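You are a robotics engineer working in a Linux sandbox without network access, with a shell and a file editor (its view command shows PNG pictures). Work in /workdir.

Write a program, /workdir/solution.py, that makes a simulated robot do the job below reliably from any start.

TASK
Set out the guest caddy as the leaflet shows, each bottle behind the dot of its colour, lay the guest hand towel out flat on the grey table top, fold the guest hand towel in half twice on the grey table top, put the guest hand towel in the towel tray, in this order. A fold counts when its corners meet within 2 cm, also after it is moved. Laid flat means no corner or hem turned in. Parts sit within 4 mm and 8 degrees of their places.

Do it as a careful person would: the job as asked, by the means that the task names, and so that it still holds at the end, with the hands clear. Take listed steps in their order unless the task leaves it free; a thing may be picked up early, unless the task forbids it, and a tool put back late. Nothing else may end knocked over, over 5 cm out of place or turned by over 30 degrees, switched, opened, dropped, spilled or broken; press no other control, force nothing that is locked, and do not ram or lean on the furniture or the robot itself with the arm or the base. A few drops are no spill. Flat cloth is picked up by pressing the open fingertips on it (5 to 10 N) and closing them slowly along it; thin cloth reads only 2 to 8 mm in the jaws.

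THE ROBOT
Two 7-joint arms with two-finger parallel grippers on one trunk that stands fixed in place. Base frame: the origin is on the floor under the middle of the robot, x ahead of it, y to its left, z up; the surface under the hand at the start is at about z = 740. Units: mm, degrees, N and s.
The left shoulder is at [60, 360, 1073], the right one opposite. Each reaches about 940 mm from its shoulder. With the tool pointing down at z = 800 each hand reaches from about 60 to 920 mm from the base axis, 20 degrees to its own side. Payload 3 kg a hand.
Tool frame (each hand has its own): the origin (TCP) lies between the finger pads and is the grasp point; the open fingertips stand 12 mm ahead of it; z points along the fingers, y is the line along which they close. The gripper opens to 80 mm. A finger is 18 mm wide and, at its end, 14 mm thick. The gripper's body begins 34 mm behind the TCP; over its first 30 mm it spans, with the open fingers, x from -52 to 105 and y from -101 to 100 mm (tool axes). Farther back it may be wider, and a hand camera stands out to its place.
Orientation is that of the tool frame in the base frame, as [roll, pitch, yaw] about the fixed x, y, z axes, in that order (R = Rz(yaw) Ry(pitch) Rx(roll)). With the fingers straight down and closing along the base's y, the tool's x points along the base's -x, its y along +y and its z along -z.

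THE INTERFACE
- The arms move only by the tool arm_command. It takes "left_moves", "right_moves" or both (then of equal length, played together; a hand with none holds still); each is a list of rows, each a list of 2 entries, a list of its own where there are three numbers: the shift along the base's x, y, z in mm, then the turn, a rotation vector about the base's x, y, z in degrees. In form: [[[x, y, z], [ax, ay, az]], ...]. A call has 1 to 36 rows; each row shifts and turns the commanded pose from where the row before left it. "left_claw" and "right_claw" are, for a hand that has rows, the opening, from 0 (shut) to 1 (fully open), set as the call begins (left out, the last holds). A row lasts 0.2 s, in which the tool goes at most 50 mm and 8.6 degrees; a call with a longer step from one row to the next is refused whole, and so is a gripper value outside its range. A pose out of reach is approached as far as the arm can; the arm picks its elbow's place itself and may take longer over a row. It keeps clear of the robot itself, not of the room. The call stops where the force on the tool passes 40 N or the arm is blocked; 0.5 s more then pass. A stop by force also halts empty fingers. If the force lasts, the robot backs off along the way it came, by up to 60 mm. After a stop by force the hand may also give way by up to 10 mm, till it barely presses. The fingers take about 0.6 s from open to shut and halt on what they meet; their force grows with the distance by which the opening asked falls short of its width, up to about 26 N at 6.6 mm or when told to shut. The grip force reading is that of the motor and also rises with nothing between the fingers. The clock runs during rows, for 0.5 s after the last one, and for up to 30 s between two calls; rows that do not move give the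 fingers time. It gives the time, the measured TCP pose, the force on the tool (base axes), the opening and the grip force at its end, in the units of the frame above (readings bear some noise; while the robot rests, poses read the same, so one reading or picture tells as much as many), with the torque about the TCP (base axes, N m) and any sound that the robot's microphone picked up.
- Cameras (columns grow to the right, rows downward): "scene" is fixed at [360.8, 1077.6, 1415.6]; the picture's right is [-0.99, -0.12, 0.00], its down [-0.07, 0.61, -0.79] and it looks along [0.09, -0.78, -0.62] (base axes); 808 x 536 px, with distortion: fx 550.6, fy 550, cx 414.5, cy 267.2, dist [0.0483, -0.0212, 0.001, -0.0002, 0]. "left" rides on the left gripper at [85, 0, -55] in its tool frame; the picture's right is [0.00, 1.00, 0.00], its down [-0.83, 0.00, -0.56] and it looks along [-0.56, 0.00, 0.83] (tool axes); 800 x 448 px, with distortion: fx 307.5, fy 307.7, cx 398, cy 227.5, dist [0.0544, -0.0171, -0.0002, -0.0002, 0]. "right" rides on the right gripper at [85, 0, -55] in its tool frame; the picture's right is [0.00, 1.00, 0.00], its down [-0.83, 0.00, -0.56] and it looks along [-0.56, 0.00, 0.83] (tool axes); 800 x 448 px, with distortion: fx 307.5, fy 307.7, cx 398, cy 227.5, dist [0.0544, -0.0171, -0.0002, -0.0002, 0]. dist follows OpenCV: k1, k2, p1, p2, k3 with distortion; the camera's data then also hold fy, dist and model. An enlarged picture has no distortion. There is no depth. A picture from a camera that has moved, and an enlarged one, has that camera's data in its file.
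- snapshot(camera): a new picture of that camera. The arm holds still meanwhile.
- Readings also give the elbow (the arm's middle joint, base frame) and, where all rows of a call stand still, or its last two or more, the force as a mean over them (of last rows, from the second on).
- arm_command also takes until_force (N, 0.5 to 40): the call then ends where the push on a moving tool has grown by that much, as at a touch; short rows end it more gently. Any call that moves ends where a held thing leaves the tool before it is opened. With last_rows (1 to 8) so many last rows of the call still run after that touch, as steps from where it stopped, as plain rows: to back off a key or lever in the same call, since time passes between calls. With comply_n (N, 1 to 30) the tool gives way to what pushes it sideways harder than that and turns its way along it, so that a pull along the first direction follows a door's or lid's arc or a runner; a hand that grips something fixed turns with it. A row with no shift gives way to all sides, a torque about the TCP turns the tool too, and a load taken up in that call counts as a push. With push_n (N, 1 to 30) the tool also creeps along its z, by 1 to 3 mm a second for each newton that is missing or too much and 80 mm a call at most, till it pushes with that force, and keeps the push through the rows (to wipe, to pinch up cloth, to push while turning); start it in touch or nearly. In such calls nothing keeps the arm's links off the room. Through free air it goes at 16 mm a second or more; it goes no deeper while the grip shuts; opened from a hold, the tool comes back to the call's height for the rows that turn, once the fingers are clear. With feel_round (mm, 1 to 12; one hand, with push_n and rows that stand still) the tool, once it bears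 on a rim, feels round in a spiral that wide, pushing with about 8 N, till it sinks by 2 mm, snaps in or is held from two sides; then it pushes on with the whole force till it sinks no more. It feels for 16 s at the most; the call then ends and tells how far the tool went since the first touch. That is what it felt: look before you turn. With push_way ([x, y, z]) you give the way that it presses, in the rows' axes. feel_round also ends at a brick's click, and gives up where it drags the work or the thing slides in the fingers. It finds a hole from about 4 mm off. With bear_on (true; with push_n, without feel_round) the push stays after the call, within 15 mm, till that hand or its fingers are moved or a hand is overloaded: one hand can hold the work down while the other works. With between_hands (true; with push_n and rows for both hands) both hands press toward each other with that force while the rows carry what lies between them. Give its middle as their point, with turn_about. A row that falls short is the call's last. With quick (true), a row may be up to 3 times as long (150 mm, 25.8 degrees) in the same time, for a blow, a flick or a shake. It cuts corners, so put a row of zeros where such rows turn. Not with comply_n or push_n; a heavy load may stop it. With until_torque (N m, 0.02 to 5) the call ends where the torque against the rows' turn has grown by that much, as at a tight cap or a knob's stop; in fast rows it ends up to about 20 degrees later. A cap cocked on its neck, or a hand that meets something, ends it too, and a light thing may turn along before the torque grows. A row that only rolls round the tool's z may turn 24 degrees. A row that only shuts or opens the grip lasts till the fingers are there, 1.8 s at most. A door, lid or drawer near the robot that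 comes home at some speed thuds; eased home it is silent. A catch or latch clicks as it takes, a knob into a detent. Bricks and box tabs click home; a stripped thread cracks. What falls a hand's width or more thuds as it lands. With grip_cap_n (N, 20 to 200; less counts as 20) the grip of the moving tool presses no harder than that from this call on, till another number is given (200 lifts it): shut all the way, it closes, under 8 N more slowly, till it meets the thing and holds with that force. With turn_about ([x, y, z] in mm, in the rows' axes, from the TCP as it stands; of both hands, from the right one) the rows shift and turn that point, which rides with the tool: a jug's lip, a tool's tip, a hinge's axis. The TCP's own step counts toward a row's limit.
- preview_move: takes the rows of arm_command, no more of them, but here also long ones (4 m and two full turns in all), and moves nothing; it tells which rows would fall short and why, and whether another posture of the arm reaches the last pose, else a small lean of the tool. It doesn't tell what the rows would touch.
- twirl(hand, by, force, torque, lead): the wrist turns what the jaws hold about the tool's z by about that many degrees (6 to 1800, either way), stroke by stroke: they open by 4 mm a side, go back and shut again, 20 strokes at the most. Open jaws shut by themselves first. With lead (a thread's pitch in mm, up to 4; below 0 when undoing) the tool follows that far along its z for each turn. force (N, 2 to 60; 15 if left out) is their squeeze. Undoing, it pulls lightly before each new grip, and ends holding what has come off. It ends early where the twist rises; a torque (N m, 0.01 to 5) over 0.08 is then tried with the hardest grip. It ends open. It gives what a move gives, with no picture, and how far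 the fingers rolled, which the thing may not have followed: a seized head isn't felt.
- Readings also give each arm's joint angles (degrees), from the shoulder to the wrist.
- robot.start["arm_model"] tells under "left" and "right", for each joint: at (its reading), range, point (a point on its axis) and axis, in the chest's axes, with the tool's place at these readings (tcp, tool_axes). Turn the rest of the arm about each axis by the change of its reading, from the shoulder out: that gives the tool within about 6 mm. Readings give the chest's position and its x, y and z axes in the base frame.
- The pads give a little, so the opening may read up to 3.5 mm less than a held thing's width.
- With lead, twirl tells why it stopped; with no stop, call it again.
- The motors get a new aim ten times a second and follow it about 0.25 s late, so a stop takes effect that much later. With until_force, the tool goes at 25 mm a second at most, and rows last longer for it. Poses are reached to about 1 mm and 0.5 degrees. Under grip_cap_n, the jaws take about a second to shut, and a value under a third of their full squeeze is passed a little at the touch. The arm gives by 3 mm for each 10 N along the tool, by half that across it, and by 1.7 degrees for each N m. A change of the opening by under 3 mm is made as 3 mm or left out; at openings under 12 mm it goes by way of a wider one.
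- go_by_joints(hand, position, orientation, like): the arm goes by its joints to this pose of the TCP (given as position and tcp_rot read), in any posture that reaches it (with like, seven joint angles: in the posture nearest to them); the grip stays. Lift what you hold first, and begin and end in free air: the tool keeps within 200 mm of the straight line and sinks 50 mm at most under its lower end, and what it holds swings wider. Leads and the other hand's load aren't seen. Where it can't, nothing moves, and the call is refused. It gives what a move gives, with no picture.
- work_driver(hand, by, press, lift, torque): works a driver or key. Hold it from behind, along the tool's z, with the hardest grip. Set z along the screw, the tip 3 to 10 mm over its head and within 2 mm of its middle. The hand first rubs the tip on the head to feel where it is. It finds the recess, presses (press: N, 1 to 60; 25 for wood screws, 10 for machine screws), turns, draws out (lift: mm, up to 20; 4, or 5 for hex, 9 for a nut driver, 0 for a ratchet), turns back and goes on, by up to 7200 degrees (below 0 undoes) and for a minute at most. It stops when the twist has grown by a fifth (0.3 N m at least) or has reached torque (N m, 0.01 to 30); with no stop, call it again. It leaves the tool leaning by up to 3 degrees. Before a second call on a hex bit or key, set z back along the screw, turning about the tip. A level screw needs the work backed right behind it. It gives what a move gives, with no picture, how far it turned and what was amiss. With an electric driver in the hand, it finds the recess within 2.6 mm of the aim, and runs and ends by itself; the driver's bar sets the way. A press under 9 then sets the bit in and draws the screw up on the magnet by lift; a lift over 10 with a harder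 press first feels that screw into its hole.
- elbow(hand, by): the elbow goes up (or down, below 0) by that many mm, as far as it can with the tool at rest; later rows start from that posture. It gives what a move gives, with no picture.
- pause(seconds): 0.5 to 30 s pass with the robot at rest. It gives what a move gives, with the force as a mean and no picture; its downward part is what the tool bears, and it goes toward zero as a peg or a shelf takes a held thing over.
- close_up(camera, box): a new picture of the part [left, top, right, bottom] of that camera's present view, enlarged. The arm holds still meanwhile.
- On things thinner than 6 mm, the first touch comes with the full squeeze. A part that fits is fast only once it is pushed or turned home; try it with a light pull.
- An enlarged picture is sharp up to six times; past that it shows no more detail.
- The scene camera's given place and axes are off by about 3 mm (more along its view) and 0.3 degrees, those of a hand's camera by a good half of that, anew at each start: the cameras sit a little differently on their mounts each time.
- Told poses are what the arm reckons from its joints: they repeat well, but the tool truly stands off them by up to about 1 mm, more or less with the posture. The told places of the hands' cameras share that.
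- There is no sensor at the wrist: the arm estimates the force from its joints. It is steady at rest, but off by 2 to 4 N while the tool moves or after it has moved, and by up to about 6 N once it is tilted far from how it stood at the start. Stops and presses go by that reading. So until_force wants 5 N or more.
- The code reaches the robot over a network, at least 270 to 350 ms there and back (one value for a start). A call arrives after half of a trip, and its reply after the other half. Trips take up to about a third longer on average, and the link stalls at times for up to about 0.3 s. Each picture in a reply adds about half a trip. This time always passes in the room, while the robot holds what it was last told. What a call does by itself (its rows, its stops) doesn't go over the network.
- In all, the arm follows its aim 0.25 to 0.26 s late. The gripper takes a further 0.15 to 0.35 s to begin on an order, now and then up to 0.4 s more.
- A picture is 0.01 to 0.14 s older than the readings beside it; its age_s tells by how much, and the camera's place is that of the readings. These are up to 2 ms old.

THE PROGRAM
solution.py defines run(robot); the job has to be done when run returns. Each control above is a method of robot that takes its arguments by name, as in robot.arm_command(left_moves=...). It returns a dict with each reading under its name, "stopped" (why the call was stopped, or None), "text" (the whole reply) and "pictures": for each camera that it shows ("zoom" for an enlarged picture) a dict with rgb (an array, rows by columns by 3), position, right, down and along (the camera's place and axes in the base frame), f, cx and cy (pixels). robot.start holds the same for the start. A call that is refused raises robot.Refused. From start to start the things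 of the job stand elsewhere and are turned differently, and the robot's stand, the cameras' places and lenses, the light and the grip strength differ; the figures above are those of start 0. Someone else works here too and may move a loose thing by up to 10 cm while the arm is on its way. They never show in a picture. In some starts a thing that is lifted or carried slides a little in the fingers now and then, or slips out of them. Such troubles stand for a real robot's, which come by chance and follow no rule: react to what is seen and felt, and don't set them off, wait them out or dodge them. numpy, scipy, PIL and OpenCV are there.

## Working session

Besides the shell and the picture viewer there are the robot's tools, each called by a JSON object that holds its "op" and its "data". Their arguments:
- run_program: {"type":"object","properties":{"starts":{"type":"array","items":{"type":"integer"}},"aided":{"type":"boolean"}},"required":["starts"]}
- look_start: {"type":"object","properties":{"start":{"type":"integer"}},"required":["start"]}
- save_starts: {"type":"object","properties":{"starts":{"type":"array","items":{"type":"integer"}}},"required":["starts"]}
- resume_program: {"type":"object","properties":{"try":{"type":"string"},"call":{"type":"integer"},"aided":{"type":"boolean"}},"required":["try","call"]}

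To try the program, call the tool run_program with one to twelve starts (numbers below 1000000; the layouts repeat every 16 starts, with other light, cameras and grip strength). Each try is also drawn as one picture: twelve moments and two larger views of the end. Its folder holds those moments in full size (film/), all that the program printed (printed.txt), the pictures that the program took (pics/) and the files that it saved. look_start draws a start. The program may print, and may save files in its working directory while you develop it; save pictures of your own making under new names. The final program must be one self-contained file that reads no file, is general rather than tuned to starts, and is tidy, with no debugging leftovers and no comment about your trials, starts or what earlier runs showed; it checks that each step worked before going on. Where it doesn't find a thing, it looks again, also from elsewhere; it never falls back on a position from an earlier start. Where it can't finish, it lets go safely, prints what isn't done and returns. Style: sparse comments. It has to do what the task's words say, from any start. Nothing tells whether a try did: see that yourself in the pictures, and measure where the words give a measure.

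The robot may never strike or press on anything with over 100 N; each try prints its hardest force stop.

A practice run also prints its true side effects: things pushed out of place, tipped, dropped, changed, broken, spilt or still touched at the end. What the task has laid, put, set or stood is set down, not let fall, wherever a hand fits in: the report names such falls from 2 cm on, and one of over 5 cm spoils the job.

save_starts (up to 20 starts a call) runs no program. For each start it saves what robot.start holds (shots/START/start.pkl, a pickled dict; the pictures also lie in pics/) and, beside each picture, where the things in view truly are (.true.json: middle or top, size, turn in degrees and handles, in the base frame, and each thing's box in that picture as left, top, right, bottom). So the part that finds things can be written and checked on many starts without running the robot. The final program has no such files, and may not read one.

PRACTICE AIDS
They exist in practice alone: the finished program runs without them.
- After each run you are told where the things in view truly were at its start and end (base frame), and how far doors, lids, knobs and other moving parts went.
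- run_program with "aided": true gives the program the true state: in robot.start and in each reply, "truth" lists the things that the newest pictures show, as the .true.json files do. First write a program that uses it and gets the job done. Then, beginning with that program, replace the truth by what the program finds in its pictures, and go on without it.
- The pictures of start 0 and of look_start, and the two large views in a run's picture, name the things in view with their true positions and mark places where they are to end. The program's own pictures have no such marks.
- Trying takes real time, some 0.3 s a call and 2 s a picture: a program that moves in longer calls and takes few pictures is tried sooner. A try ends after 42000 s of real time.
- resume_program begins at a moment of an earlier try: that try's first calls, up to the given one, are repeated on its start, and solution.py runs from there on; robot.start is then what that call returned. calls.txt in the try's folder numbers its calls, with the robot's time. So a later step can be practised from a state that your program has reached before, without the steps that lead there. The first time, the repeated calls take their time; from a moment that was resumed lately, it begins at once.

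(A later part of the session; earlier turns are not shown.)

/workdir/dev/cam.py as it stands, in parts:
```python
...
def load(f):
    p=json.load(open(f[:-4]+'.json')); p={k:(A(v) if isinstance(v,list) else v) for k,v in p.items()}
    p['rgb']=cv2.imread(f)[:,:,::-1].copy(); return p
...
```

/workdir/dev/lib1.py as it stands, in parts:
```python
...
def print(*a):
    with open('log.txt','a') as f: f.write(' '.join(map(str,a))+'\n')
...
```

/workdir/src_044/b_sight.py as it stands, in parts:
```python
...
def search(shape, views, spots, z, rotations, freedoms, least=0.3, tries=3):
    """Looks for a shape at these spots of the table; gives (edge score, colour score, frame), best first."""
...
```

```bash
cd /workdir; sed -i "s/re.search(k+r'(\\\\\[.\*?\\\\\]+)',l).group(1)) for k in ('gap','pitch','at')\]/re.search(k,l).group(1)) for k in (r'gap(\\\\[.*?\\\\])',r'pitch(\\\\[.*?\\\\])',r'at(\\\\[\\\\[.*?\\\\]\\\\])')]/" dev/reg44.py; grep -n "P=\[" dev/reg44.py; python dev/reg44.py | sed 's/, /,/g; s/_start/_/' | tail -100
```

```text
12:            P=[ast.literal_eval(re.search(k,l).group(1)) for k in (r'gap(\[.*?\])',r'pitch(\[.*?\])',r'at(\[\[.*?\]\])')]+[int(re.search(r' d(\d+)',l).group(1))]; L=look
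041_192 1 [4.5,4.5] [4.2,4.5] [[11,0,-1],[13,1,11]] [6,0] 34 7 [[-50,13,30],[-61,22,14]]
041_193 1 [4.8,5.7] [4.6,5.6] [[17,-1,8],[10,0,11]] [0,6] 34 -1 [[-2,12,5],[8,21,17]]
041_194 1 [4.6,4.9] [4.4,4.8] [[16,-2,12],[8,1,1]] [0,0] 34 -1 [[0,13,7],[16,24,10]]
041_195 1 [4.7,4.7] [4.7,4.7] [[14,-1,-1],[16,1,9]] [0,6] 34 -4 [[-9,13,14],[4,19,12]]
041_195 1 [4.7,4.3] [4.3,4.3] [[16,-1,11],[13,1,5]] [0,6] 34 -4 [[1,10,6],[-2,15,9]]
041_196 -1 [4.5,4.8] [4.5,4.8] [[11,1,13],[18,-1,13]] [0,0] 34 1 [[-6,19,7],[24,24,-2]]
041_196 -1 [4.2,3.4] [4.2,2.9] [[12,2,12],[15,0,-3]] [0,0] 34 0 [[-11,17,15],[12,25,10]]
041_196 -1 [3.5,3.2] [3.5,3.0] [[11,1,11],[17,0,-1]] [6,0] 34 8 [[-4,5,16],[-14,14,11]]
041_197 -1 [5.0,4.7] [4.7,4.6] [[14,2,13],[16,-1,12]] [0,0] 34 -2 [[-10,19,13],[25,22,5]]
041_197 -1 [4.3,3.4] [4.2,3.4] [[10,1,11],[20,0,-1]] [6,0] 34 3 [[-11,12,13],[21,27,6]]
041_200 1 [5.1,5.1] [5.1,4.7] [[16,-1,11],[17,2,13]] [0,0] 34 2 [[-4,15,11],[-15,13,4]]
041_202 1 [4.6,4.6] [4.6,4.6] [[15,-1,11],[16,1,12]] [0,0] 34 -1 [[-1,11,5],[6,19,14]]
041_203 -1 [4.6,4.6] [4.6,4.6] [[16,1,11],[13,-1,11]] [0,0] 34 0 [[-7,18,11],[26,26,7]]
041_205 1 [4.5,4.3] [4.3,4.3] [[16,-1,18],[20,1,9]] [-18,12] 34 0 [[-2,10,8],[7,13,17]]
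041_206 1 [5.1,3.0] [3.0,3.0] [[13,1,-4],[12,0,-4]] [0,0] 34 -2 [[-8,14,8],[7,17,5]]
041_207 1 [4.5,4.5] [4.5,4.5] [[11,0,11],[12,1,12]] [0,0] 34 1 [[-2,7,9],[7,19,11]]
042_208 1 [4.8,5.1] [4.5,4.5] [[13,-1,11],[11,1,14]] [6,-6] 34 0 [[-50,9,20],[-54,12,18]]
042_208 1 [2.9,2.9] [2.9,2.9] [[4,0,-12],[16,0,-2]] [6,-6] 34 4 [[-43,6,2],[32,34,0]]
042_209 1 [4.6,4.8] [4.6,4.8] [[13,-1,-1],[-2,1,8]] [6,0] 34 -4 [[-31,14,2],[7,21,17]]
042_210 1 [4.4,4.8] [4.4,4.8] [[13,-1,13],[13,1,12]] [0,0] 34 -1 [[-2,7,7],[-3,17,7]]
042_211 1 [4.6,4.2] [3.1,3.2] [[12,0,-4],[17,1,-6]] [0,0] 34 -1 [[-10,11,8],[2,7,6]]
042_211 1 [4.9,4.2] [3.2,4.2] [[12,0,-5],[15,2,12]] [0,0] 34 1 [[-3,9,7],[6,20,9]]
042_214 1 [4.8,3.4] [3.4,3.4] [[16,1,-5],[14,0,-4]] [0,0] 34 0 [[-8,10,7],[6,16,5]]
042_214 1 [3.4,4.2] [3.4,4.2] [[14,0,4],[15,1,8]] [0,0] 34 -1 [[-22,15,10],[5,16,5]]
042_215 1 [4.2,5.0] [4.2,5.0] [[13,-1,4],[16,3,11]] [0,0] 34 2 [[-1,9,4],[16,22,0]]
042_215 1 [3.6,4.4] [3.4,4.4] [[17,0,0],[10,1,12]] [0,0] 34 0 [[-9,7,11],[22,10,3]]
042_217 1 [4.8,4.9] [4.6,4.9] [[12,-1,-1],[15,2,6]] [0,6] 34 4 [[-6,10,9],[15,22,2]]
042_217 1 [3.0,4.4] [3.0,4.4] [[15,-1,10],[9,0,-2]] [0,0] 34 0 [[-19,7,10],[-13,23,18]]
042_217 1 [4.8,4.8] [4.4,4.8] [[13,-1,12],[14,2,13]] [0,6] 34 6 [[2,18,8],[3,16,6]]
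042_218 1 [4.8,4.6] [4.7,4.6] [[16,-1,13],[13,1,13]] [0,0] 34 -1 [[-4,11,6],[5,18,11]]
042_218 1 [4.5,3.2] [4.5,3.2] [[20,-2,7],[13,1,10]] [0,0] 34 -3 [[-12,16,22],[10,25,0]]
042_219 -1 [4.6,4.3] [4.6,4.0] [[16,2,5],[15,0,4]] [0,0] 34 -2 [[-4,24,0],[-12,16,7]]
042_219 -1 [4.6,4.0] [4.0,3.6] [[12,1,11],[14,-1,-2]] [0,0] 34 0 [[-4,13,8],[-20,21,6]]
042_219 -1 [4.0,3.0] [4.0,3.0] [[11,1,11],[10,0,-4]] [0,0] 34 3 [[-21,23,6],[-11,21,2]]
042_219 -1 [4.0,4.6] [4.0,4.6] [[12,1,10],[10,-1,-4]] [0,0] 34 -1 [[1,12,6],[8,17,3]]
042_220 1 [4.7,4.7] [4.7,4.7] [[9,-1,12],[3,0,-5]] [0,6] 34 -1 [[-5,11,8],[11,17,5]]
042_220 1 [4.7,3.5] [3.1,3.1] [[13,-1,-4],[11,0,-5]] [0,6] 34 -4 [[-13,11,1],[-17,19,10]]
042_220 1 [5.1,3.1] [3.1,3.1] [[14,0,-4],[17,0,-4]] [0,0] 34 4 [[-8,13,4],[-19,19,12]]
042_222 1 [4.6,3.2] [4.5,3.2] [[13,-1,13],[14,0,-5]] [0,6] 34 -2 [[-6,12,6],[-3,11,10]]
042_222 1 [4.6,2.9] [4.2,2.9] [[12,-2,22],[-5,0,-7]] [-18,18] 34 -2 [[-14,20,11],[-2,25,6]]
042_224 1 [3.6,6.8] [3.2,4.7] [[13,1,-1],[5,1,4]] [6,-6] 34 1 [[-24,4,10],[5,23,5]]
042_224 1 [4.3,5.0] [4.3,5.0] [[17,-2,11],[8,1,2]] [6,-6] 34 8 [[-7,12,7],[11,25,8]]
043_225 1 [4.4,4.6] [4.2,4.6] [[11,1,-2],[16,1,13]] [0,0] 34 0 [[-1,7,3],[-4,11,18]]
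043_225 1 [3.7,4.6] [3.7,4.6] [[16,0,-3],[16,1,11]] [0,6] 34 -3 [[-4,10,3],[-4,16,18]]
043_225 1 [3.5,4.2] [3.3,4.0] [[16,0,6],[16,1,5]] [0,6] 34 0 [[-14,5,28],[2,15,12]]
043_225 1 [4.6,4.8] [4.4,4.8] [[15,-1,13],[16,2,9]] [0,6] 34 -5 [[4,7,8],[-5,13,15]]
043_226 1 [4.6,4.6] [4.6,4.6] [[16,-1,11],[17,1,12]] [0,0] 34 -1 [[1,9,10],[-3,14,17]]
043_226 1 [3.2,4.4] [3.1,4.2] [[9,0,-2],[13,1,13]] [0,0] 34 -2 [[3,-1,5],[-7,6,19]]
043_226 1 [4.1,4.9] [4.1,4.9] [[12,1,-1],[10,2,12]] [0,0] 34 0 [[-5,9,1],[4,16,17]]
043_227 1 [3.4,3.8] [3.0,3.6] [[17,0,-7],[16,-1,-2]] [0,0] 34 1 [[-11,12,6],[13,16,1]]
043_230 1 [3.1,3.1] [2.9,3.1] [[13,0,-12],[15,0,5]] [0,0] 34 -1 [[-10,17,11],[-7,22,15]]
043_230 1 [3.3,4.2] [3.3,4.2] [[15,0,-8],[9,-1,-1]] [0,0] 34 4 [[-8,10,14],[-3,27,25]]
043_230 1 [4.4,4.6] [4.2,4.6] [[11,-1,8],[18,1,13]] [0,0] 34 2 [[-10,11,13],[31,23,0]]
043_230 1 [4.4,4.4] [4.0,4.4] [[9,-1,11],[12,0,-4]] [0,6] 34 0 [[-6,5,14],[16,19,4]]
043_231 1 [4.1,4.0] [4.1,4.0] [[7,-1,16],[13,1,1]] [-18,18] 34 1 [[-6,12,6],[4,19,11]]
043_231 1 [4.1,4.3] [4.0,3.8] [[12,0,5],[20,3,7]] [-12,18] 34 -6 [[-2,6,13],[2,16,17]]
043_231 1 [3.1,4.5] [3.1,4.5] [[9,0,1],[19,1,8]] [-12,18] 34 -4 [[-3,11,7],[7,15,15]]
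043_233 1 [4.1,3.4] [3.7,3.1] [[22,1,-1],[13,0,-5]] [0,0] 34 0 [[-17,11,9],[-2,20,9]]
043_234 1 [3.2,4.8] [3.0,4.8] [[9,0,-6],[17,1,12]] [0,0] 34 0 [[-6,12,4],[9,12,4]]
043_234 1 [4.0,5.2] [3.2,5.2] [[9,0,-8],[16,1,13]] [0,0] 34 0 [[-4,7,3],[1,13,11]]
043_234 1 [3.8,4.5] [3.2,4.5] [[10,0,-7],[13,1,12]] [0,0] 34 -2 [[-3,11,3],[7,15,5]]
043_235 -1 [4.6,4.6] [4.6,4.4] [[16,2,11],[13,1,-2]] [6,0] 34 -4 [[-13,14,12],[16,18,3]]
043_235 -1 [3.0,3.5] [3.0,3.0] [[14,0,9],[17,0,-5]] [6,0] 34 2 [[-14,8,1],[8,16,5]]
043_235 -1 [4.4,3.9] [4.4,3.7] [[7,0,-4],[12,-1,13]] [0,0] 34 -2 [[-9,2,8],[-1,10,14]]
043_236 1 [4.3,3.2] [3.5,3.0] [[16,0,7],[12,1,-8]] [0,0] 34 -4 [[3,5,4],[1,10,6]]
043_236 1 [4.1,4.6] [3.8,3.5] [[14,0,-3],[13,0,-7]] [0,0] 34 -4 [[0,10,4],[-3,11,6]]
043_238 1 [3.0,3.5] [2.9,3.5] [[3,0,-7],[9,0,-8]] [0,0] 34 0 [[-2,7,10],[17,16,0]]
043_238 1 [3.2,3.5] [3.0,3.4] [[6,0,-6],[12,0,-5]] [0,0] 34 1 [[0,7,9],[20,16,0]]
043_238 1 [5.2,3.5] [3.4,3.4] [[11,0,-4],[14,0,-7]] [0,0] 34 -2 [[-7,7,7],[6,9,4]]
043_238 1 [5.2,4.6] [3.3,3.4] [[14,-1,-4],[14,0,-6]] [0,0] 34 1 [[-10,14,7],[0,11,6]]
043_240 1 [3.5,4.8] [3.4,4.8] [[13,0,9],[10,0,13]] [0,0] 34 1 [[-2,10,10],[-8,18,19]]
043_240 1 [4.3,4.6] [3.3,4.6] [[17,1,12],[13,1,13]] [0,6] 34 -2 [[-1,10,7],[2,13,17]]
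043_241 1 [4.6,3.8] [4.6,3.8] [[17,-2,11],[12,0,11]] [0,6] 34 1 [[0,6,7],[-4,13,15]]
043_241 1 [3.8,4.1] [3.8,4.1] [[13,0,4],[14,1,9]] [0,0] 34 1 [[-6,12,3],[2,19,12]]
044_256 1 [4.8,4.8] [4.3,4.8] [[14,-1,-1],[16,1,13]] [6,0] 34 6 [[-6,14,5],[9,18,16]]
044_258 1 [3.2,4.4] [3.1,4.3] [[11,0,-11],[9,-1,-2]] [0,0] 34 0 [[-4,10,7],[-33,18,5]]
044_258 1 [3.4,4.2] [3.2,3.4] [[22,-1,-1],[8,0,-12]] [0,0] 34 0 [[-13,15,6],[6,21,3]]
044_259 1 [4.6,3.9] [3.3,3.1] [[16,0,-5],[15,1,-3]] [0,0] 34 0 [[-7,13,7],[18,21,0]]
044_259 1 [4.3,4.3] [3.1,4.3] [[21,0,-11],[13,0,12]] [0,6] 34 3 [[-6,15,6],[17,26,6]]
044_259 1 [4.3,4.0] [3.4,3.9] [[26,0,-2],[12,-1,4]] [-6,6] 34 3 [[-13,17,6],[0,26,7]]
044_259 1 [3.8,4.5] [3.1,4.5] [[9,1,-13],[12,1,13]] [0,0] 34 -1 [[-2,16,4],[19,20,5]]
044_259 1 [3.8,4.3] [3.4,4.2] [[25,0,-13],[11,0,-3]] [0,6] 34 4 [[-7,25,0],[34,39,0]]
044_260 1 [4.8,4.8] [4.8,4.8] [[16,-1,11],[15,1,13]] [0,0] 34 0 [[-7,16,8],[14,21,7]]
044_262 1 [4.0,4.3] [4.0,4.3] [[11,-2,11],[15,1,14]] [0,0] 34 -1 [[-10,16,13],[18,20,7]]
044_262 1 [4.7,2.8] [4.3,2.8] [[11,-1,13],[14,0,-2]] [0,6] 34 11 [[-9,13,13],[-30,21,6]]
044_262 1 [4.7,4.7] [4.3,4.7] [[10,-1,11],[16,1,12]] [0,6] 34 4 [[-5,15,14],[24,21,7]]
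044_264 1 [4.7,4.4] [4.6,4.4] [[17,-1,11],[13,1,11]] [0,6] 34 -1 [[-3,14,13],[3,19,18]]
044_265 1 [4.3,4.8] [4.0,4.8] [[9,0,8],[13,1,12]] [0,0] 34 -1 [[-2,13,5],[3,21,17]]
044_267 -1 [4.8,4.8] [4.6,4.8] [[12,1,10],[16,-1,12]] [0,0] 34 2 [[-6,15,7],[21,19,9]]
044_267 -1 [4.6,4.6] [4.6,4.6] [[13,0,10],[11,-1,8]] [6,0] 34 9 [[-6,9,12],[17,15,3]]
044_267 -1 [4.6,3.3] [4.6,3.3] [[15,0,11],[10,-1,-4]] [0,0] 34 -1 [[-4,15,13],[20,24,0]]
044_267 -1 [4.4,5.1] [3.3,3.3] [[14,0,-3],[12,-1,-7]] [0,0] 34 1 [[-9,12,4],[6,14,4]]
044_269 1 [4.3,4.6] [4.1,4.6] [[6,-3,18],[20,0,8]] [-18,12] 34 0 [[-1,12,6],[2,16,17]]
044_270 1 [3.0,4.1] [3.0,3.3] [[20,1,-3],[11,0,-8]] [0,0] 34 3 [[-9,18,7],[20,25,0]]
044_270 1 [6.7,4.4] [4.4,3.3] [[12,0,11],[11,0,-8]] [0,0] 34 1 [[-10,14,13],[10,21,1]]
044_270 1 [6.3,4.8] [4.8,4.8] [[12,-2,10],[9,1,12]] [6,0] 34 10 [[-7,12,10],[19,25,7]]
044_270 1 [4.4,4.8] [4.4,4.8] [[14,-1,10],[12,1,11]] [6,0] 34 7 [[-8,15,12],[22,21,7]]
044_271 1 [4.6,4.6] [4.6,4.6] [[15,-1,12],[13,0,12]] [0,0] 34 0 [[-4,15,6],[10,19,17]]
044_271 1 [3.4,4.9] [3.4,4.9] [[14,0,-7],[10,1,12]] [0,0] 34 2 [[-5,14,6],[17,24,16]]
044_271 1 [4.6,4.6] [4.6,4.6] [[19,-1,12],[15,0,11]] [0,6] 34 5 [[-7,15,9],[8,20,17]]
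```

```bash
cd /workdir; sed -n 1,60p runs/044_start258/log.txt | cut -c1-260; echo; sed -n 1,50p runs/044_start262/log.txt | cut -c1-260
```

```text
8 12.3 plan green bottle -> [Plan(0 right [ 455. -272.  804.    0.    0.    0.] [ 677. -262.  812.    0.    0.    0.]) True]   
34 60.0 is_home green bottle . -> True [0.72, 0.66] T[679.0, -262.0] z748.0 tilt0 yaw-75.0 seat[ 677.6 -262.5] 
34 60.0 put_in green bottle -> True [0.72, 0.79, 0.69, 0.8, 0.69]  
37 63.1 plan yellow bottle -> [Plan(2 right [ 502. -356.  804.   90.    0.    0.] [ 677. -306.  812.   90.    0.    0.]) True]   
63 106.9 is_home yellow bottle . -> True [0.76, 0.63] T[679.0, -306.0] z748.0 tilt0 yaw-74.0 seat[ 677.5 -306.4] 
63 106.9 put_in yellow bottle -> True [0.76, 0.52, 0.54, 0.47, 0.46]  
66 111.6 plan pink bottle -> [Plan(2 right [ 626. -190.  804.   90.    0.    0.] [ 677. -350.  812.   90.    0.    0.]) True]   
91 154.9 is_home pink bottle . -> True [0.67, 0.66] T[679.0, -350.0] z748.0 tilt0 yaw151.0 seat[ 677.9 -350.2] 
91 154.9 put_in pink bottle -> True [0.75, 0.7, 0.78, 0.71, 0.56]  
94 159.8 plan beaker -> [Plan(1 right [ 404. -535.  810.   45.    0.    0.] [ 671. -406.  818.   45.    0.    0.]) True]   
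96 164.3 put_in beaker -> True [0.17]  
101 170.8 plan beaker -> [Plan(1 right [ 469. -564.  810.   45.    0.    0.] [ 670. -406.  818.   45.    0.    0.]) True]   
  STOP 111 190.3 stopped in row 4 (right hand): the held thing left the tool; the commanded pose is now the measured one
  STOP 114 195.9 stopped in row 10 (right hand): the force on the tool changed by as much as was asked; the commanded pose now lies on the row's line, as far along as the tool g
117 209.7 put_in beaker -> True [0.74, 0.19, 0.22, 0.2, 0.19]  
135 333.5 plan toothbrush -> [Plan(6 right [ 401. -464.  758.   92.   -1.   15.] [ 677. -461.  899.   90.    0.  -75.]) True]   
138 351.7 put_in toothbrush -> True [0.2]  
143 361.2 plan toothbrush -> [Plan(6 right [ 400. -452.  758.   91.   -0.   16.] [ 677. -461.  899.   90.    0.  -75.]) True]   
  STOP 144 396.5 stopped in row 16 (right hand): the force on the tool passed its limit at 59 N (the readings are from after the stop); the commanded pose is now the measured on
145 396.5 put_in toothbrush -> True [0.18, 0.23]  
150 404.5 plan toothbrush -> [Plan(15 right [ 410. -453.  761.  101.   -4.   20.] [ 677. -453.  899.   90.    0.  -75.]) True]   
181 503.2 see_brush_in_hole -> F[ 678.  -462.9  748. ][ 0.2 -0.7 -2.6] [0.5] true[-1. -1.] z748.0 tilt0 yaw-3 caddy[642.0, -360.0] est[ 641. -361.] 
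181 503.2 put_in toothbrush -> True [0.76, 0.83, 0.0, 0.17, 0.75]  
186 511.5 plan soap dish -> [Plan(65 right [ 458. -119.  761.   78.    2.   10.] [ 602. -254.  769.    0.   10.    0.]) True]   
  STOP 208 564.7 stopped in row 2 (right hand): the force on the tool changed by as much as was asked; the commanded pose now lies on the row's line, as far along as the tool go
212 570.1 is_home soap dish . -> True [0.52, 0.81] T[605.0, -294.0] z748.0 tilt0 yaw90.0 seat[ 603.2 -293.6] 
212 570.1 put_in soap dish -> True [0.66, 0.67, 0.47, 0.65, 0.45]  
217 575.9 plan soap -> [Plan(43 right [ 520. -475.  763.    8.   10.    1.] [ 601. -294.  778.    0.   10.    0.]) True]   
239 618.7 is_home soap . -> True [0.53, 0.9] T[605.0, -294.0] z753.0 tilt0 yaw90.0 seat[ 603.2 -292.2] 
239 618.7 put_in soap -> True [0.83, 0.85, 0.47, 0.84, 0.38]  
251 693.0 set_out -> [beaker] [0.73, 0.72, 0.72, 0.72, 0.84]  cpu298
254 733.2 look a0.31 [187, 193, 199, 241] [[572, -74, 743], [634, 3, 743], [595, 107, 743], [361, 25, 748]] 0.31 814.0
  STOP 259 752.1 stopped in row 20 (left hand): the force on the tool changed by as much as was asked; the commanded pose now lies on the row's line, as far along as the tool go
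261 757.9 pleat -> True  [19.4] [[523, -42, 763, 0, 0, 0]] 
265 766.3 drag -> True   
265 766.3 draw_aside -> None [0.43]  
277 841.0 set_out -> [beaker] [0.69, 0.39, 0.24, 0.38, 0.26]  cpu82
280 881.4 look a0.32 False [[556, 63, 743], [629, 110, 743], [555, 226, 743], [328, 70, 751]] 0.32 812.0
  STOP 285 899.3 stopped in row 20 (left hand): the force on the tool changed by as much as was asked; the commanded pose now lies on the row's line, as far along as the tool go
287 904.9 pleat -> True  [13.6] [[489, 101, 766, 0, 0, 0]] 
291 917.8 drag -> True   
291 917.8 draw_aside -> None [0.61]  
303 994.8 set_out -> [beaker] [0.62, 0.4, 0.28, 0.39, 0.28]  cpu84
304 994.8 choose_site -> None  [372.8  -9.2] [572.8  -9.2] 1 edge 337 cpu3
306 1027.1 look a0.29 False [[532, 194, 743], [603, 223, 743], [523, 283, 743], [310, 147, 725]] 0.28 814.0
   hems -3:7.3 30:7.5 3-:7.8 --:7.9
  STOP 310 1038.6 stopped in row 20 (left hand): the force on the tool changed by as much as was asked; the commanded pose now lies on the row's line, as far along as the tool go
312 1045.8 pleat -> True  [9.4] [[442, 190, 762, 0, 0, 0]] 
316 1054.8 drag -> True   
318 1057.7 look a0.34 [248, 222, 171, 216] [[635, 76, 743], [659, 179, 743], [536, 235, 743], [397, 70, 743]] 0.33 798.0
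   hems 3-:5.6 3-:6.6 --:7.1 --:7.4
  PREVIEW 319 right hand would fall short: row 9 (row 9: the arm would meet the other arm; short by 59.0 mm and 2.0 degrees; another posture of the arm reaches the last pose)
  PREVIEW 321 right hand would fall short: row 9 (row 9: the arm would meet the other arm; short by 59.0 mm and 2.0 degrees; another posture of the arm reaches the last pose)
331 1089.2 pinch -> True  L1/1 d34 gap[3.8, 5.0] [([6.9, 4.8], 5), ([7.1, 5.0], 1)] pitch[12, 24] at[[528, 200], [412, 74]] 
   lay sure
  STOP 333 1097.7 stopped in row 13 (right hand): the force on the tool changed by as much as was asked; the commanded pose now lies on the row's line, as far along as the tool g
333 1097.7 draw_taut 100.00 -> 116.94   
345 1128.1 look a0.97 [410, 294, 403, 291] [[763, -96, 743], [711, 192, 743], [315, 141, 737], [359, -142, 743]] 0.98 751.0
345 1128.1 is_flat -> False   
   hems 23:4.0 01:4.5 12:5.5 -2:5.9

8 11.2 plan green bottle -> [Plan(1 right [ 525. -348.  804.  -45.    0.    0.] [ 726. -263.  812.  -45.    0.    0.]) True]   
33 57.9 is_home green bottle . -> True [0.62, 0.61] T[729.0, -262.0] z748.0 tilt0 yaw-116.0 seat[ 727.2 -260.1] 
33 57.9 put_in green bottle -> True [0.75, 0.72, 0.51, 0.7, 0.51]  
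36 61.5 plan yellow bottle -> [Plan(2 right [ 570. -422.  804.   90.    0.    0.] [ 726. -306.  812.   90.    0.    0.]) True]   
  STOP 52 92.0 stopped in row 9 (right hand): the force on the tool changed by as much as was asked; the commanded pose now lies on the row's line, as far along as the tool go
56 97.6 is_home yellow bottle . -> True [0.74, 0.65] T[729.0, -306.0] z748.0 tilt0 yaw-62.0 seat[ 729.5 -308.1] 
56 97.6 put_in yellow bottle -> True [0.76, 0.69, 0.64, 0.68, 0.62]  
59 102.4 plan pink bottle -> [Plan(2 right [ 542. -260.  804.   90.    0.    0.] [ 726. -350.  812.   90.    0.    0.]) True]   
  STOP 74 131.4 stopped in row 9 (right hand): the force on the tool changed by as much as was asked; the commanded pose now lies on the row's line, as far along as the tool go
78 136.6 is_home pink bottle . -> True [0.67, 0.61] T[728.0, -350.0] z748.0 tilt0 yaw-115.0 seat[ 729.9 -351.9] 
78 136.6 put_in pink bottle -> True [0.79, 0.62, 0.57, 0.61, 0.54]  
81 141.5 plan beaker -> [Plan(1 right [ 483. -513.  810.   45.    0.    0.] [ 720. -406.  818.   45.    0.    0.]) True]   
  STOP 92 163.5 stopped in row 3 (right hand): the held thing left the tool; the commanded pose is now the measured one
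97 182.2 put_in beaker -> True [0.76, 0.19, 0.22, 0.24, 0.18]  
111 223.8 plan beaker -> [None False]   cpu4
111 223.8 put_in beaker -> False   cpu4
114 244.3 plan toothbrush -> [Plan(7 right [ 467. -435.  758.   98.   -2.   15.] [ 727. -461.  899.   90.    0.  -75.]) True]   
  STOP 139 303.5 stopped in row 9 (right hand): the force on the tool changed by as much as was asked; the commanded pose now lies on the row's line, as far along as the tool go
144 311.8 see_brush_in_hole -> F[ 730.2 -464.9  748. ][-0.4 -0.3  5.4] [0.56] true[-1.  0.] z748.0 tilt0 yaw4 caddy[692.0, -360.0] est[ 693.2 -362.9] 
144 311.8 put_in toothbrush -> True [0.76, 0.86, 0.0, 0.0, 0.7]  
147 316.5 plan soap dish -> [Plan(46 right [ 463. -199.  761.   96.   -1.   10.] [ 651. -254.  769.    0.   10.    0.]) True]   
  STOP 166 357.4 stopped in row 2 (right hand): the force on the tool changed by as much as was asked; the commanded pose now lies on the row's line, as far along as the tool go
170 363.0 is_home soap dish . -> True [0.43, 0.43, 0.32, 0.22, 0.66] T[655.0, -294.0] z748.0 tilt0 yaw91.0 seat[ 652.4 -293.4] 
170 363.0 put_in soap dish -> True [0.72, 0.67, 0.5, 0.72, 0.46]  
173 366.6 plan soap -> [Plan(46 right [ 609. -580.  763.  -59.    5.   -9.] [ 650. -293.  778.    0.   10.    0.]) True]   
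  STOP 192 400.6 stopped in row 5 (right hand): the force on the tool changed by as much as was asked; the commanded pose now lies on the row's line, as far along as the tool go
  STOP 199 410.2 stopped in row 5 (right hand): the force on the tool changed by as much as was asked; the commanded pose now lies on the row's line, as far along as the tool go
  STOP 205 418.4 stopped in row 4 (right hand): the force on the tool changed by as much as was asked; the commanded pose now lies on the row's line, as far along as the tool go
213 429.6 is_home soap . -> True [0.45, 0.45, 0.38, 0.17, 0.83] T[653.0, -290.0] z753.0 tilt0 yaw-91.0 seat[ 652.3 -291.2] 
213 429.6 put_in soap -> True [0.81, 0.77, 0.41, 0.41, 0.15]  cpu3
221 433.9 plan beaker -> [None False]   cpu4
221 433.9 put_in beaker -> False   cpu4
221 433.9 set_out -> [beaker] [0.73, 0.71, 0.71, 0.71, 0.84]  cpu63
223 444.3 look a0.30 [183, 181, 198, 234] [[569, -44, 743], [658, 7, 743], [660, 98, 743], [413, 118, 752]] 0.3 809.0
  STOP 229 465.6 stopped in row 18 (left hand): the force on the tool changed by as much as was asked; the commanded pose now lies on the row's line, as far along as the tool go
231 472.0 pleat -> True  [9.3] [[545, 29, 771, 0, 0, 0]] 
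235 481.0 drag -> True   
235 481.0 draw_aside -> None [0.39]  
244 488.9 plan beaker -> [None False]   cpu4
244 488.9 put_in beaker -> False   cpu4
244 488.9 set_out -> [beaker] [0.63, 0.63]  cpu4
246 498.6 look a0.39 [181, 284, 157, 271] [[542, -2, 743], [703, 31, 743], [627, 170, 743], [394, 223, 752]] 0.4 794.0
  STOP 251 517.3 stopped in row 20 (left hand): the force on the tool changed by as much as was asked; the commanded pose now lies on the row's line, as far along as the tool go
253 523.7 pleat -> True  [7.1] [[580, 70, 761, 0, 0, 0]] 
257 537.4 drag -> True   
257 537.4 draw_aside -> None [0.5]  
266 546.5 plan beaker -> [None False]   cpu4
266 546.5 put_in beaker -> False   cpu4
266 546.5 set_out -> [beaker] [0.62, 0.61]  cpu4
  PREVIEW 267 left hand would fall short: row 8, 9, 10, 11 (row 8: the arm would meet the other arm; short by 137.0 mm and 3.0 degrees; another posture of the arm reaches the last pose)
```

View /workdir/runs/044_start258/film.png

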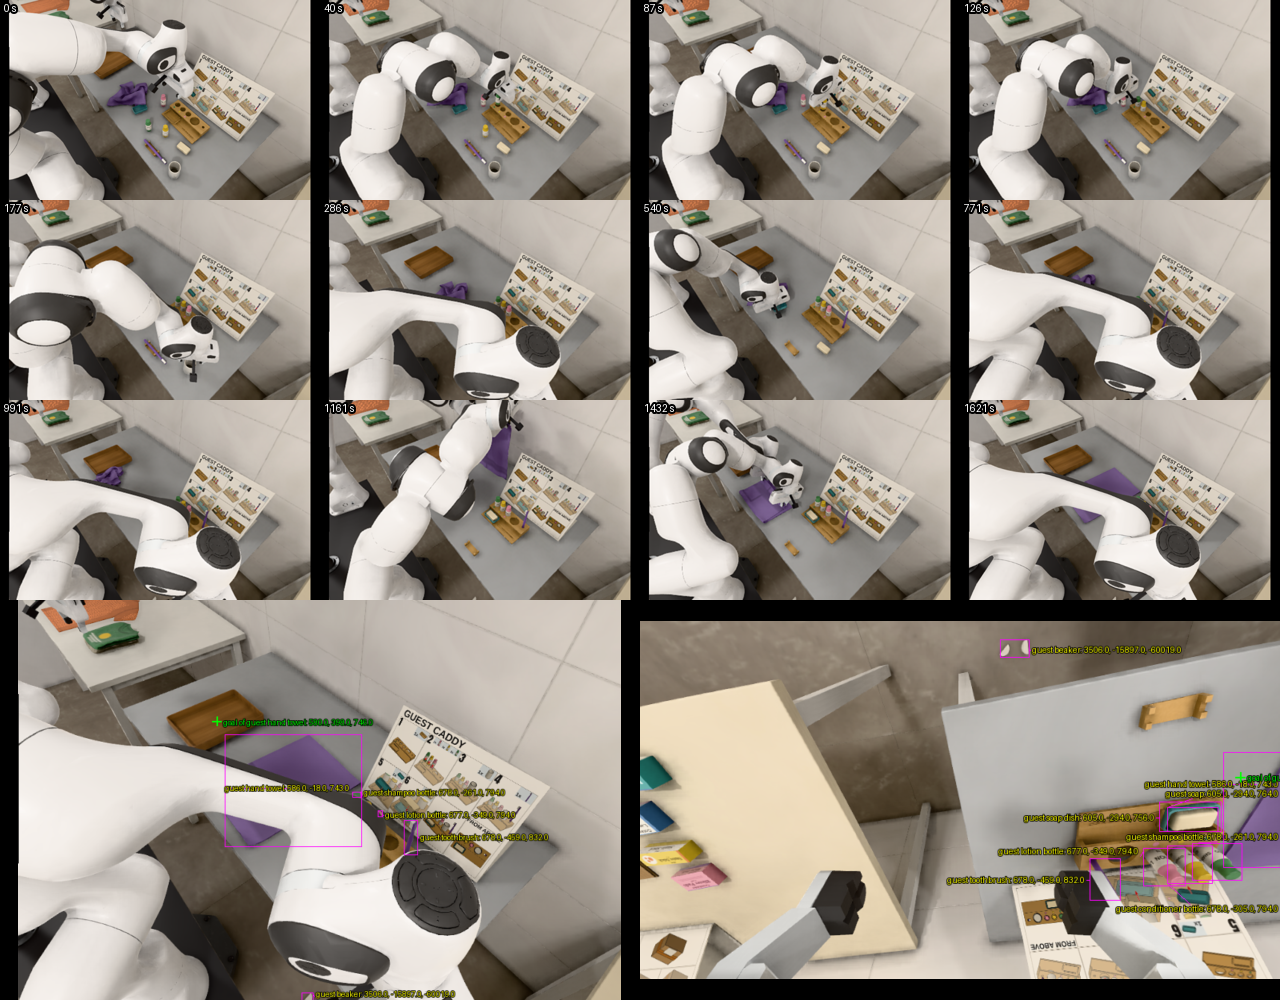

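```bash
cd /workdir; cat > /tmp/tr.py <<'E'
import json,glob,sys,re
d,name,a,b=sys.argv[1],sys.argv[2],int(sys.argv[3]),int(sys.argv[4])
for f in sorted(glob.glob(f'/workdir/runs/{d}/truth_*.json')):
    n=int(re.search(r'_(\d+)\.json',f).group(1))
    if a<=n<=b:
        for t in json.load(open(f)):
            if name in t['name'] and 'centre' in t: print(n,{k:t[k] for k in ('centre','tilt','yaw','foot_top_z') if k in t})
E
python /tmp/tr.py 044_start258 beaker 92 135; sed -n 100,120p runs/044_start258/calls.txt; ls runs/044_start258/pics | sed -n 1,200p | grep png | tr '\n' ' '; echo;  python /tmp/tr.py 044_start262 beaker 80 115; sed -n 82,100p runs/044_start262/calls.txt; ls runs/044_start262/pics | grep png | head -40| tr '\n' ' '; sed -n 1,140p src/c_things.py
```

```text
93 {'centre': [405.0, -535.0, 783.0], 'tilt': 0, 'yaw': -145.0, 'foot_top_z': [740.0, 825.0]}
96 {'centre': [470.0, -564.0, 783.0], 'tilt': 0, 'yaw': -141.0, 'foot_top_z': [740.0, 825.0]}
98 {'centre': [470.0, -564.0, 783.0], 'tilt': 0, 'yaw': -141.0, 'foot_top_z': [740.0, 825.0]}
100 {'centre': [470.0, -564.0, 783.0], 'tilt': 0, 'yaw': -141.0, 'foot_top_z': [740.0, 825.0]}
103 {'centre': [470.0, -564.0, 783.0], 'tilt': 0, 'yaw': -141.0, 'foot_top_z': [740.0, 825.0]}
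112 {'centre': [470.0, -563.0, 783.0], 'tilt': 0, 'yaw': -145.0, 'foot_top_z': [740.0, 825.0]}
119 {'centre': [561.0, -360.0, 1082.0], 'tilt': 20, 'yaw': 170.0, 'foot_top_z': [1031.0, 1132.0]}
121 {'centre': [599.0, -551.0, 1082.0], 'tilt': 20, 'yaw': 170.0, 'foot_top_z': [1031.0, 1132.0]}
123 {'centre': [601.0, -170.0, 1083.0], 'tilt': 19, 'yaw': 169.0, 'foot_top_z': [1033.0, 1133.0]}
125 {'centre': [440.0, -361.0, 1082.0], 'tilt': 19, 'yaw': 170.0, 'foot_top_z': [1032.0, 1132.0]}
129 {'centre': [330.0, -681.0, 1052.0], 'tilt': 1, 'yaw': 161.0, 'foot_top_z': [1008.0, 1095.0]}
132 {'centre': [560.0, -360.0, 1081.0], 'tilt': 19, 'yaw': 171.0, 'foot_top_z': [1031.0, 1131.0]}
134 {'centre': [600.0, -551.0, 1081.0], 'tilt': 19, 'yaw': 170.0, 'foot_top_z': [1030.0, 1131.0]}
100 171.2 s snapshot
101 172.6 s preview_move
102 175.3 s arm_command
103 175.7 s snapshot
104 177.4 s arm_command
105 180.1 s arm_command
106 181.4 s arm_command
107 182.8 s arm_command
108 184.1 s arm_command
109 187.2 s arm_command
110 188.7 s arm_command
111 190.3 s arm_command
112 190.7 s snapshot
113 192.8 s arm_command
114 195.9 s arm_command
115 201.8 s arm_command
116 203.7 s arm_command
117 209.7 s arm_command
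118 212.7 s arm_command
119 213.1 s snapshot
120 216.2 s arm_command
000_left.png 000_right.png 000_scene.png 005_right.png 008_right.png 009_left.png 013_right.png 024_right.png 030_right.png 043_right.png 045_right.png 050_right.png 061_right.png 067_right.png 080_right.png 082_right.png 086_right.png 098_right.png 103_right.png 114_right.png 117_right.png 120_right.png 122_right.png 125_right.png 128_right.png 139_right.png 148_right.png 150_right.png 153_right.png 156_right.png 161_left.png 165_right.png 167_right.png 172_right.png 174_right.png 176_right.png 180_right.png 182_right.png 184_right.png 188_right.png 199_left.png 203_right.png 209_right.png 219_right.png 221_right.png 224_right.png 227_right.png 237_right.png 242_right.png 253_right.png 255_right.png 257_right.png 260_right.png 270_right.png 273_right.png 281_right.png 283_right.png 285_right.png 288_right.png 290_right.png 295_left.png 299_right.png 314_right.png 316_right.png 318_right.png 320_right.png 324_left.png 328_right.png 342_right.png 345_right.png 347_right.png 349_right.png 353_left.png 356_left.png 369_left.png 393_right.png 395_right.png 397_right.png 416_right.png 419_left.png 420_right.png 429_left.png 430_right.png 432_left.png 433_right.png 440_left.png 441_right.png 444_right.png 463_right.png 465_right.png 484_right.png 503_right.png 506_left.png 507_right.png 516_left.png 517_right.png 519_left.png 520_right.png 527_left.png 528_right.png 
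80 {'centre': [485.0, -512.0, 783.0], 'tilt': 0, 'yaw': -132.0, 'foot_top_z': [740.0, 825.0]}
83 {'centre': [485.0, -512.0, 783.0], 'tilt': 0, 'yaw': -132.0, 'foot_top_z': [740.0, 825.0]}
91 {'centre': [706.0, -424.0, 821.0], 'tilt': 36, 'yaw': -130.0, 'foot_top_z': [772.0, 871.0]}
99 {'centre': [735.0, -401.0, 801.0], 'tilt': 26, 'yaw': -93.0, 'foot_top_z': [748.0, 854.0]}
101 {'centre': [735.0, -401.0, 801.0], 'tilt': 26, 'yaw': -93.0, 'foot_top_z': [748.0, 854.0]}
103 {'centre': [735.0, -401.0, 801.0], 'tilt': 26, 'yaw': -93.0, 'foot_top_z': [748.0, 854.0]}
105 {'centre': [735.0, -401.0, 801.0], 'tilt': 26, 'yaw': -93.0, 'foot_top_z': [748.0, 854.0]}
113 {'centre': [735.0, -401.0, 801.0], 'tilt': 26, 'yaw': -93.0, 'foot_top_z': [748.0, 854.0]}
82 146.2 s arm_command
83 146.6 s snapshot
84 148.4 s arm_command
85 151.1 s arm_command
86 152.4 s arm_command
87 153.7 s arm_command
88 156.2 s arm_command
89 157.6 s arm_command
90 161.0 s arm_command
91 161.4 s snapshot
92 163.5 s arm_command
93 171.6 s arm_command
94 177.1 s arm_command
95 178.4 s arm_command
96 180.3 s arm_command
97 182.2 s arm_command
98 185.1 s arm_command
99 185.7 s snapshot
100 188.2 s arm_command
000_left.png 000_right.png 000_scene.png 005_right.png 007_right.png 008_left.png 013_right.png 024_right.png 030_right.png 042_right.png 044_right.png 048_right.png 057_right.png 063_right.png 071_right.png 074_right.png 078_right.png 085_right.png 091_right.png 098_right.png 101_right.png 104_right.png 114_right.png 124_right.png 126_right.png 129_right.png 132_right.png 141_right.png 144_right.png 156_left.png 161_right.png 166_right.png 176_right.png 179_right.png 182_right.png 192_right.png 194_right.png 205_right.png 207_right.png 210_right.png # ----------------------------------------------------------------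 the things

# In the caddy's frame, x leads away from the robot and z starts at the table.
CADDY_FLOOR, CADDY_PLATE = 8.0, 34.4
DOTS = [vec(8.7, y, CADDY_PLATE) for y in (10, 54, 98)]
BOTTLE_COLOURS = ("green", "yellow", "pink")
BOTTLE_HOLE_X = 36.5
BEAKER_HOLE, BRUSH_HOLE, DISH_SEAT = vec(30.4, -46), vec(36.6, -102), vec(-36.2, 66.1)


def level(x, y, z, step):
    return lattice(x, y, (z, z), step=step)


def rectangle(x, y, z):
    return sides(*[(x[i], y[k], z) for i, k in ((0, 0), (0, 1), (1, 1), (1, 0), (0, 0))])


CADDY = Shape(
    lines=rectangle((-3.2, 66.7), (-124.7, 124.7), CADDY_PLATE)
    + sides((-30, -124.7, 8), (-67, -124.7, 8), (-67, 20, 8)) + sides((-67, 124.7, 8), (-30, 124.7, 8))
    + rectangle((-66.3, -62), (30.5, 101.7), 14) + rectangle((-55.7, -16.7), (18.7, 23.2), 14)
    + rectangle((-55.7, -16.7), (109, 113.4), 14)
    + [ring(15.9, CADDY_PLATE, middle=(BOTTLE_HOLE_X, dot[1])) for dot in DOTS]
    + [ring(5.4, CADDY_PLATE, middle=dot[:2]) for dot in DOTS]
    + [ring(26.9, CADDY_PLATE, middle=BEAKER_HOLE), ring(7, CADDY_PLATE, middle=BRUSH_HOLE)],
    bands=sides((-67, 124.7, 0), (-67, -124.7, 0)) + sides((-3.2, 120, CADDY_PLATE - 8), (-3.2, -120, CADDY_PLATE - 8)),
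    probes=[("wood", np.vstack([level((2, 62), (-120, 120), 34, 30), level((-62, -40), (-120, 120), 8, 30)]),
             np.vstack([level((-76, -76), (-120, 120), 0, 30), level((74, 74), (-120, 120), 34, 30),
                        level((-60, 60), (-136, -136), 20, 20), level((-60, 60), (136, 136), 20, 20)]))])

# The leaflet's frame lies at the middle of its front edge; its face leans back.
LEAFLET_LEAN = 0.545
LEAFLET_MARGIN = np.array([(z * LEAFLET_LEAN, y, z) for z, y in lattice((4, 12), (-205, 205), step=10)])
LEAFLET_ROUND = np.vstack([level((-10, -10), (-205, 205), 0, 10), level((0, 6), (216, 250), 0, 6),
                           level((0, 6), (-250, -216), 0, 6)])
LEAFLET = Shape(lines=sides((60, -210, 110), (0, -210, 1), (0, 210, 1), (60, 210, 110)),
                probes=[("white", LEAFLET_MARGIN, LEAFLET_ROUND), ("table", LEAFLET_ROUND, LEAFLET_MARGIN)])

TABLE_EDGE = Shape(lines=sides((0, -220, 0), (0, 220, 0)),
                   probes=[("table", level((8, 30), (-220, 220), 0, 22), level((-30, -8), (-220, 220), 0, 22))])

TRAY = Shape(bodies=[np.vstack([ring(14, z, (131, 96)) for z in (0, 35)])],
             probes=[("wood", np.vstack([level((-120, 120), (-84, 84), 10, 45), ring(10, 30, (128, 93), count=16)]),
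                      np.array([(x, y, 17) for x, y in lattice((-168, 168), (-133, 133), step=34)
                                if abs(x) > 160 or abs(y) > 125]))])


def spine(*heights):
    return np.array([(0, 0, z) for z in heights], float)


def flanks(radius, length):
    """Points round a lying thing."""
    return np.vstack([lattice((x, x), (0, 0), (8, length - 8), step=20) for x in (-radius - 7, radius + 7)]
                     + [spine(-12, length + 12)])


def bottle_shape(colour):
    top = np.vstack([ring(8.5, 92, count=10), ring(3, 92, count=4), ring(8, 70, count=6)])
    return Shape([np.vstack([ring(13.5, 0), ring(15.05, 2), ring(15.05, 66.5), ring(11.5, 75)]),
                  np.vstack([ring(11.5, 75), ring(11.5, 90.3), ring(10.7, 91.3)])],
                 bands=[ring(15.05, 19), ring(15.05, 64)], probes=[(colour, top, ring(27, 84, count=12))],
                 fallen=[(colour, spine(5, 9, 13, 69, 73, 77, 81, 85, 88) + (0, 5, 0),
                          np.vstack([flanks(15, 92), spine(26, 32, 40, 48, 56) + (0, 15, 0)]))])


BEAKER = Shape([np.vstack([ring(25.2, 0), ring(26.2, 83.7)])], lines=[ring(23.05, 83.7)], bands=[ring(26.2, 83.7)],
               probes=[("ridge", ring(24.6, 84, count=24), ring(17, 84, count=12))],
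               fallen=[("pale", lattice((-10, 10), (24, 24), (8, 76), step=10), flanks(28, 84))])
BRUSH = Shape([np.vstack([ring(3.5, 0, count=12), ring(5.75, 3, count=12), ring(5.75, 104, count=12),
                          ring(3.3, 137, count=12)]),
               box((-5.3, 5.3), (-0.6, 1.1), (137, 166.5)), box((-4.4, 4.4), (2, 13.7), (143, 166))],
              lines=sides((-4.4, 13.7, 143), (4.4, 13.7, 143), (4.4, 13.7, 166), (-4.4, 13.7, 166), (-4.4, 13.7, 143)),
              probes=[("purple", lattice((0, 0), (0, 0), (4, 130), step=8),
                       np.array([(x, 0, z) for z in range(10, 170, 25) for x in (-14, 14)] + [(0, 0, -10), (0, 12, 154)]))])
BRUSH_HEAD = np.vstack([box((-5.8, 5.8), (-0.9, 1.1), (137, 167.7)), box((-4.8, 4.8), (-1.9, 2.1), (137, 168.2))])
DISH = Shape([np.vstack([ring(9.5, 13, (16, 32.8)), ring(9.5, 0, (14.6, 32.6))])], lines=[ring(4, 14.4, (17.2, 34.3))],
             probes=[("teal", level((-20, 20), (-36, 36), 12, 12), ring(6, 8, (30, 47), count=8))])
SOAP = Shape([np.vstack([ring(0.3 + 6.5 * math.cos(a), 11 + side * (4.5 + 6.5 * math.sin(a)), (11.3, 26.2))
                         for a in (0, 0.5, 1, 1.57) for side in (1, -1)])],
             probes=[("cream", level((-12, 12), (-27, 27), 22, 9),
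                      np.array([(x, y, 12) for x, y in lattice((-30, 30), (-45, 45), step=15)
                                if abs(x) > 29 or abs(y) > 44]))])


def fit_brush(view, frame, about):
    """Leans and turns an upright brush till its purple and its white lie where the picture has them.
    Gives the frame and a score from -1 to 1."""
    ends = view.pixels(carry(frame, spine(0, 170)))
    low, high = np.int32(ends.min(0) - 60).clip(0, 400), np.int32(ends.max(0) + 60).clip(40)
    white = (view.saturation < 0.2) & (view.bright > 0.7)
    merits = [cv2.resize(np.float32(merit * view.open)[low[1]:high[1], low[0]:high[0]], None, fx=2, fy=2)
              for merit in (2.0 * view.mask("purple") - 1, 1.3 * white - 1)]
    layers = [(BRUSH.bodies[0], 1), (BRUSH_HEAD, 1), (BRUSH.bodies[2], 2)]

    def placed(angles):
        lean = turn(*angles[:2])
        return rigid(lean, about - lean @ about) @ frame @ upright((0, 0), 0, angles[2])

    def misfit(angles):
        brush, canvas = placed(angles), np.zeros(merits[0].shape, np.uint8)
        for body, colour in layers[::1 if (view.eye - brush[:3, 3]) @ brush[:3, 1] > 2 else -1]:
            pixels = 2 * (view.pixels(carry(brush, body)) - low) + 0.5
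            cv2.fillConvexPoly(canvas, cv2.convexHull(np.int32(16 * pixels)), colour, shift=4)
        return -merits[0][canvas == 1].sum() - merits[1][canvas == 2].sum(), np.count_nonzero(canvas)

    simplex = np.vstack([np.zeros(3), np.diag([2, 2, 20])])
    best = min((minimize(lambda angles: misfit(angles)[0], np.zeros(3), method="Nelder-Mead",
                         options={"initial_simplex": simplex + (0, 0, yaw), "maxfev": 70}) for yaw in range(0, 360, 45)),
               key=lambda result: result.fun)
    return placed(best.x), -best.fun / (misfit(best.x)[1] + 1)


def lying(yaw):
    """A thing's z axis along the table toward yaw, with its y axis up."""
    return turn(z=yaw + 90) @ turn(x=90)


def from_above(tips, pitch):
    """A grip with the lowest edge of the fingertips at this point of the thing."""
    rotation = turn(y=pitch) @ DOWNWARD
    return rigid(rotation, vec(tips) + (0, 0, 9 * abs(rotation[2, 0])) - FINGERTIP * rotation[:, 2])


def along_brush(where, tilt, side, low, roll=0):
    """A grip from the side of the bristles, or so far round; a low one leaves room for the table under the brush."""
    rotation = turn(x=tilt - 90) @ turn(z=side) @ DOWNWARD
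    reach = FINGERTIP * abs(rotation[1, 2]) + 9 * abs(rotation[1, 0])
    across = 6 * np.sign(roll) * (where > 140)
    return upright((0, 0), 0, roll) @ rigid(rotation, (across, reach - 4.7 if low else 1, where))


def end_on(height, pitch, yaw=0, back=0.0):
    rotation = turn(z=yaw) @ turn(y=pitch) @ DOWNWARD
    return rigid(rotation, vec(0, 0, height) - back * rotation[:, 2])


class Part:
    """A loose part. Grips are (cost, the tool's frame in the part's); turns about z leave it looking the same.
```

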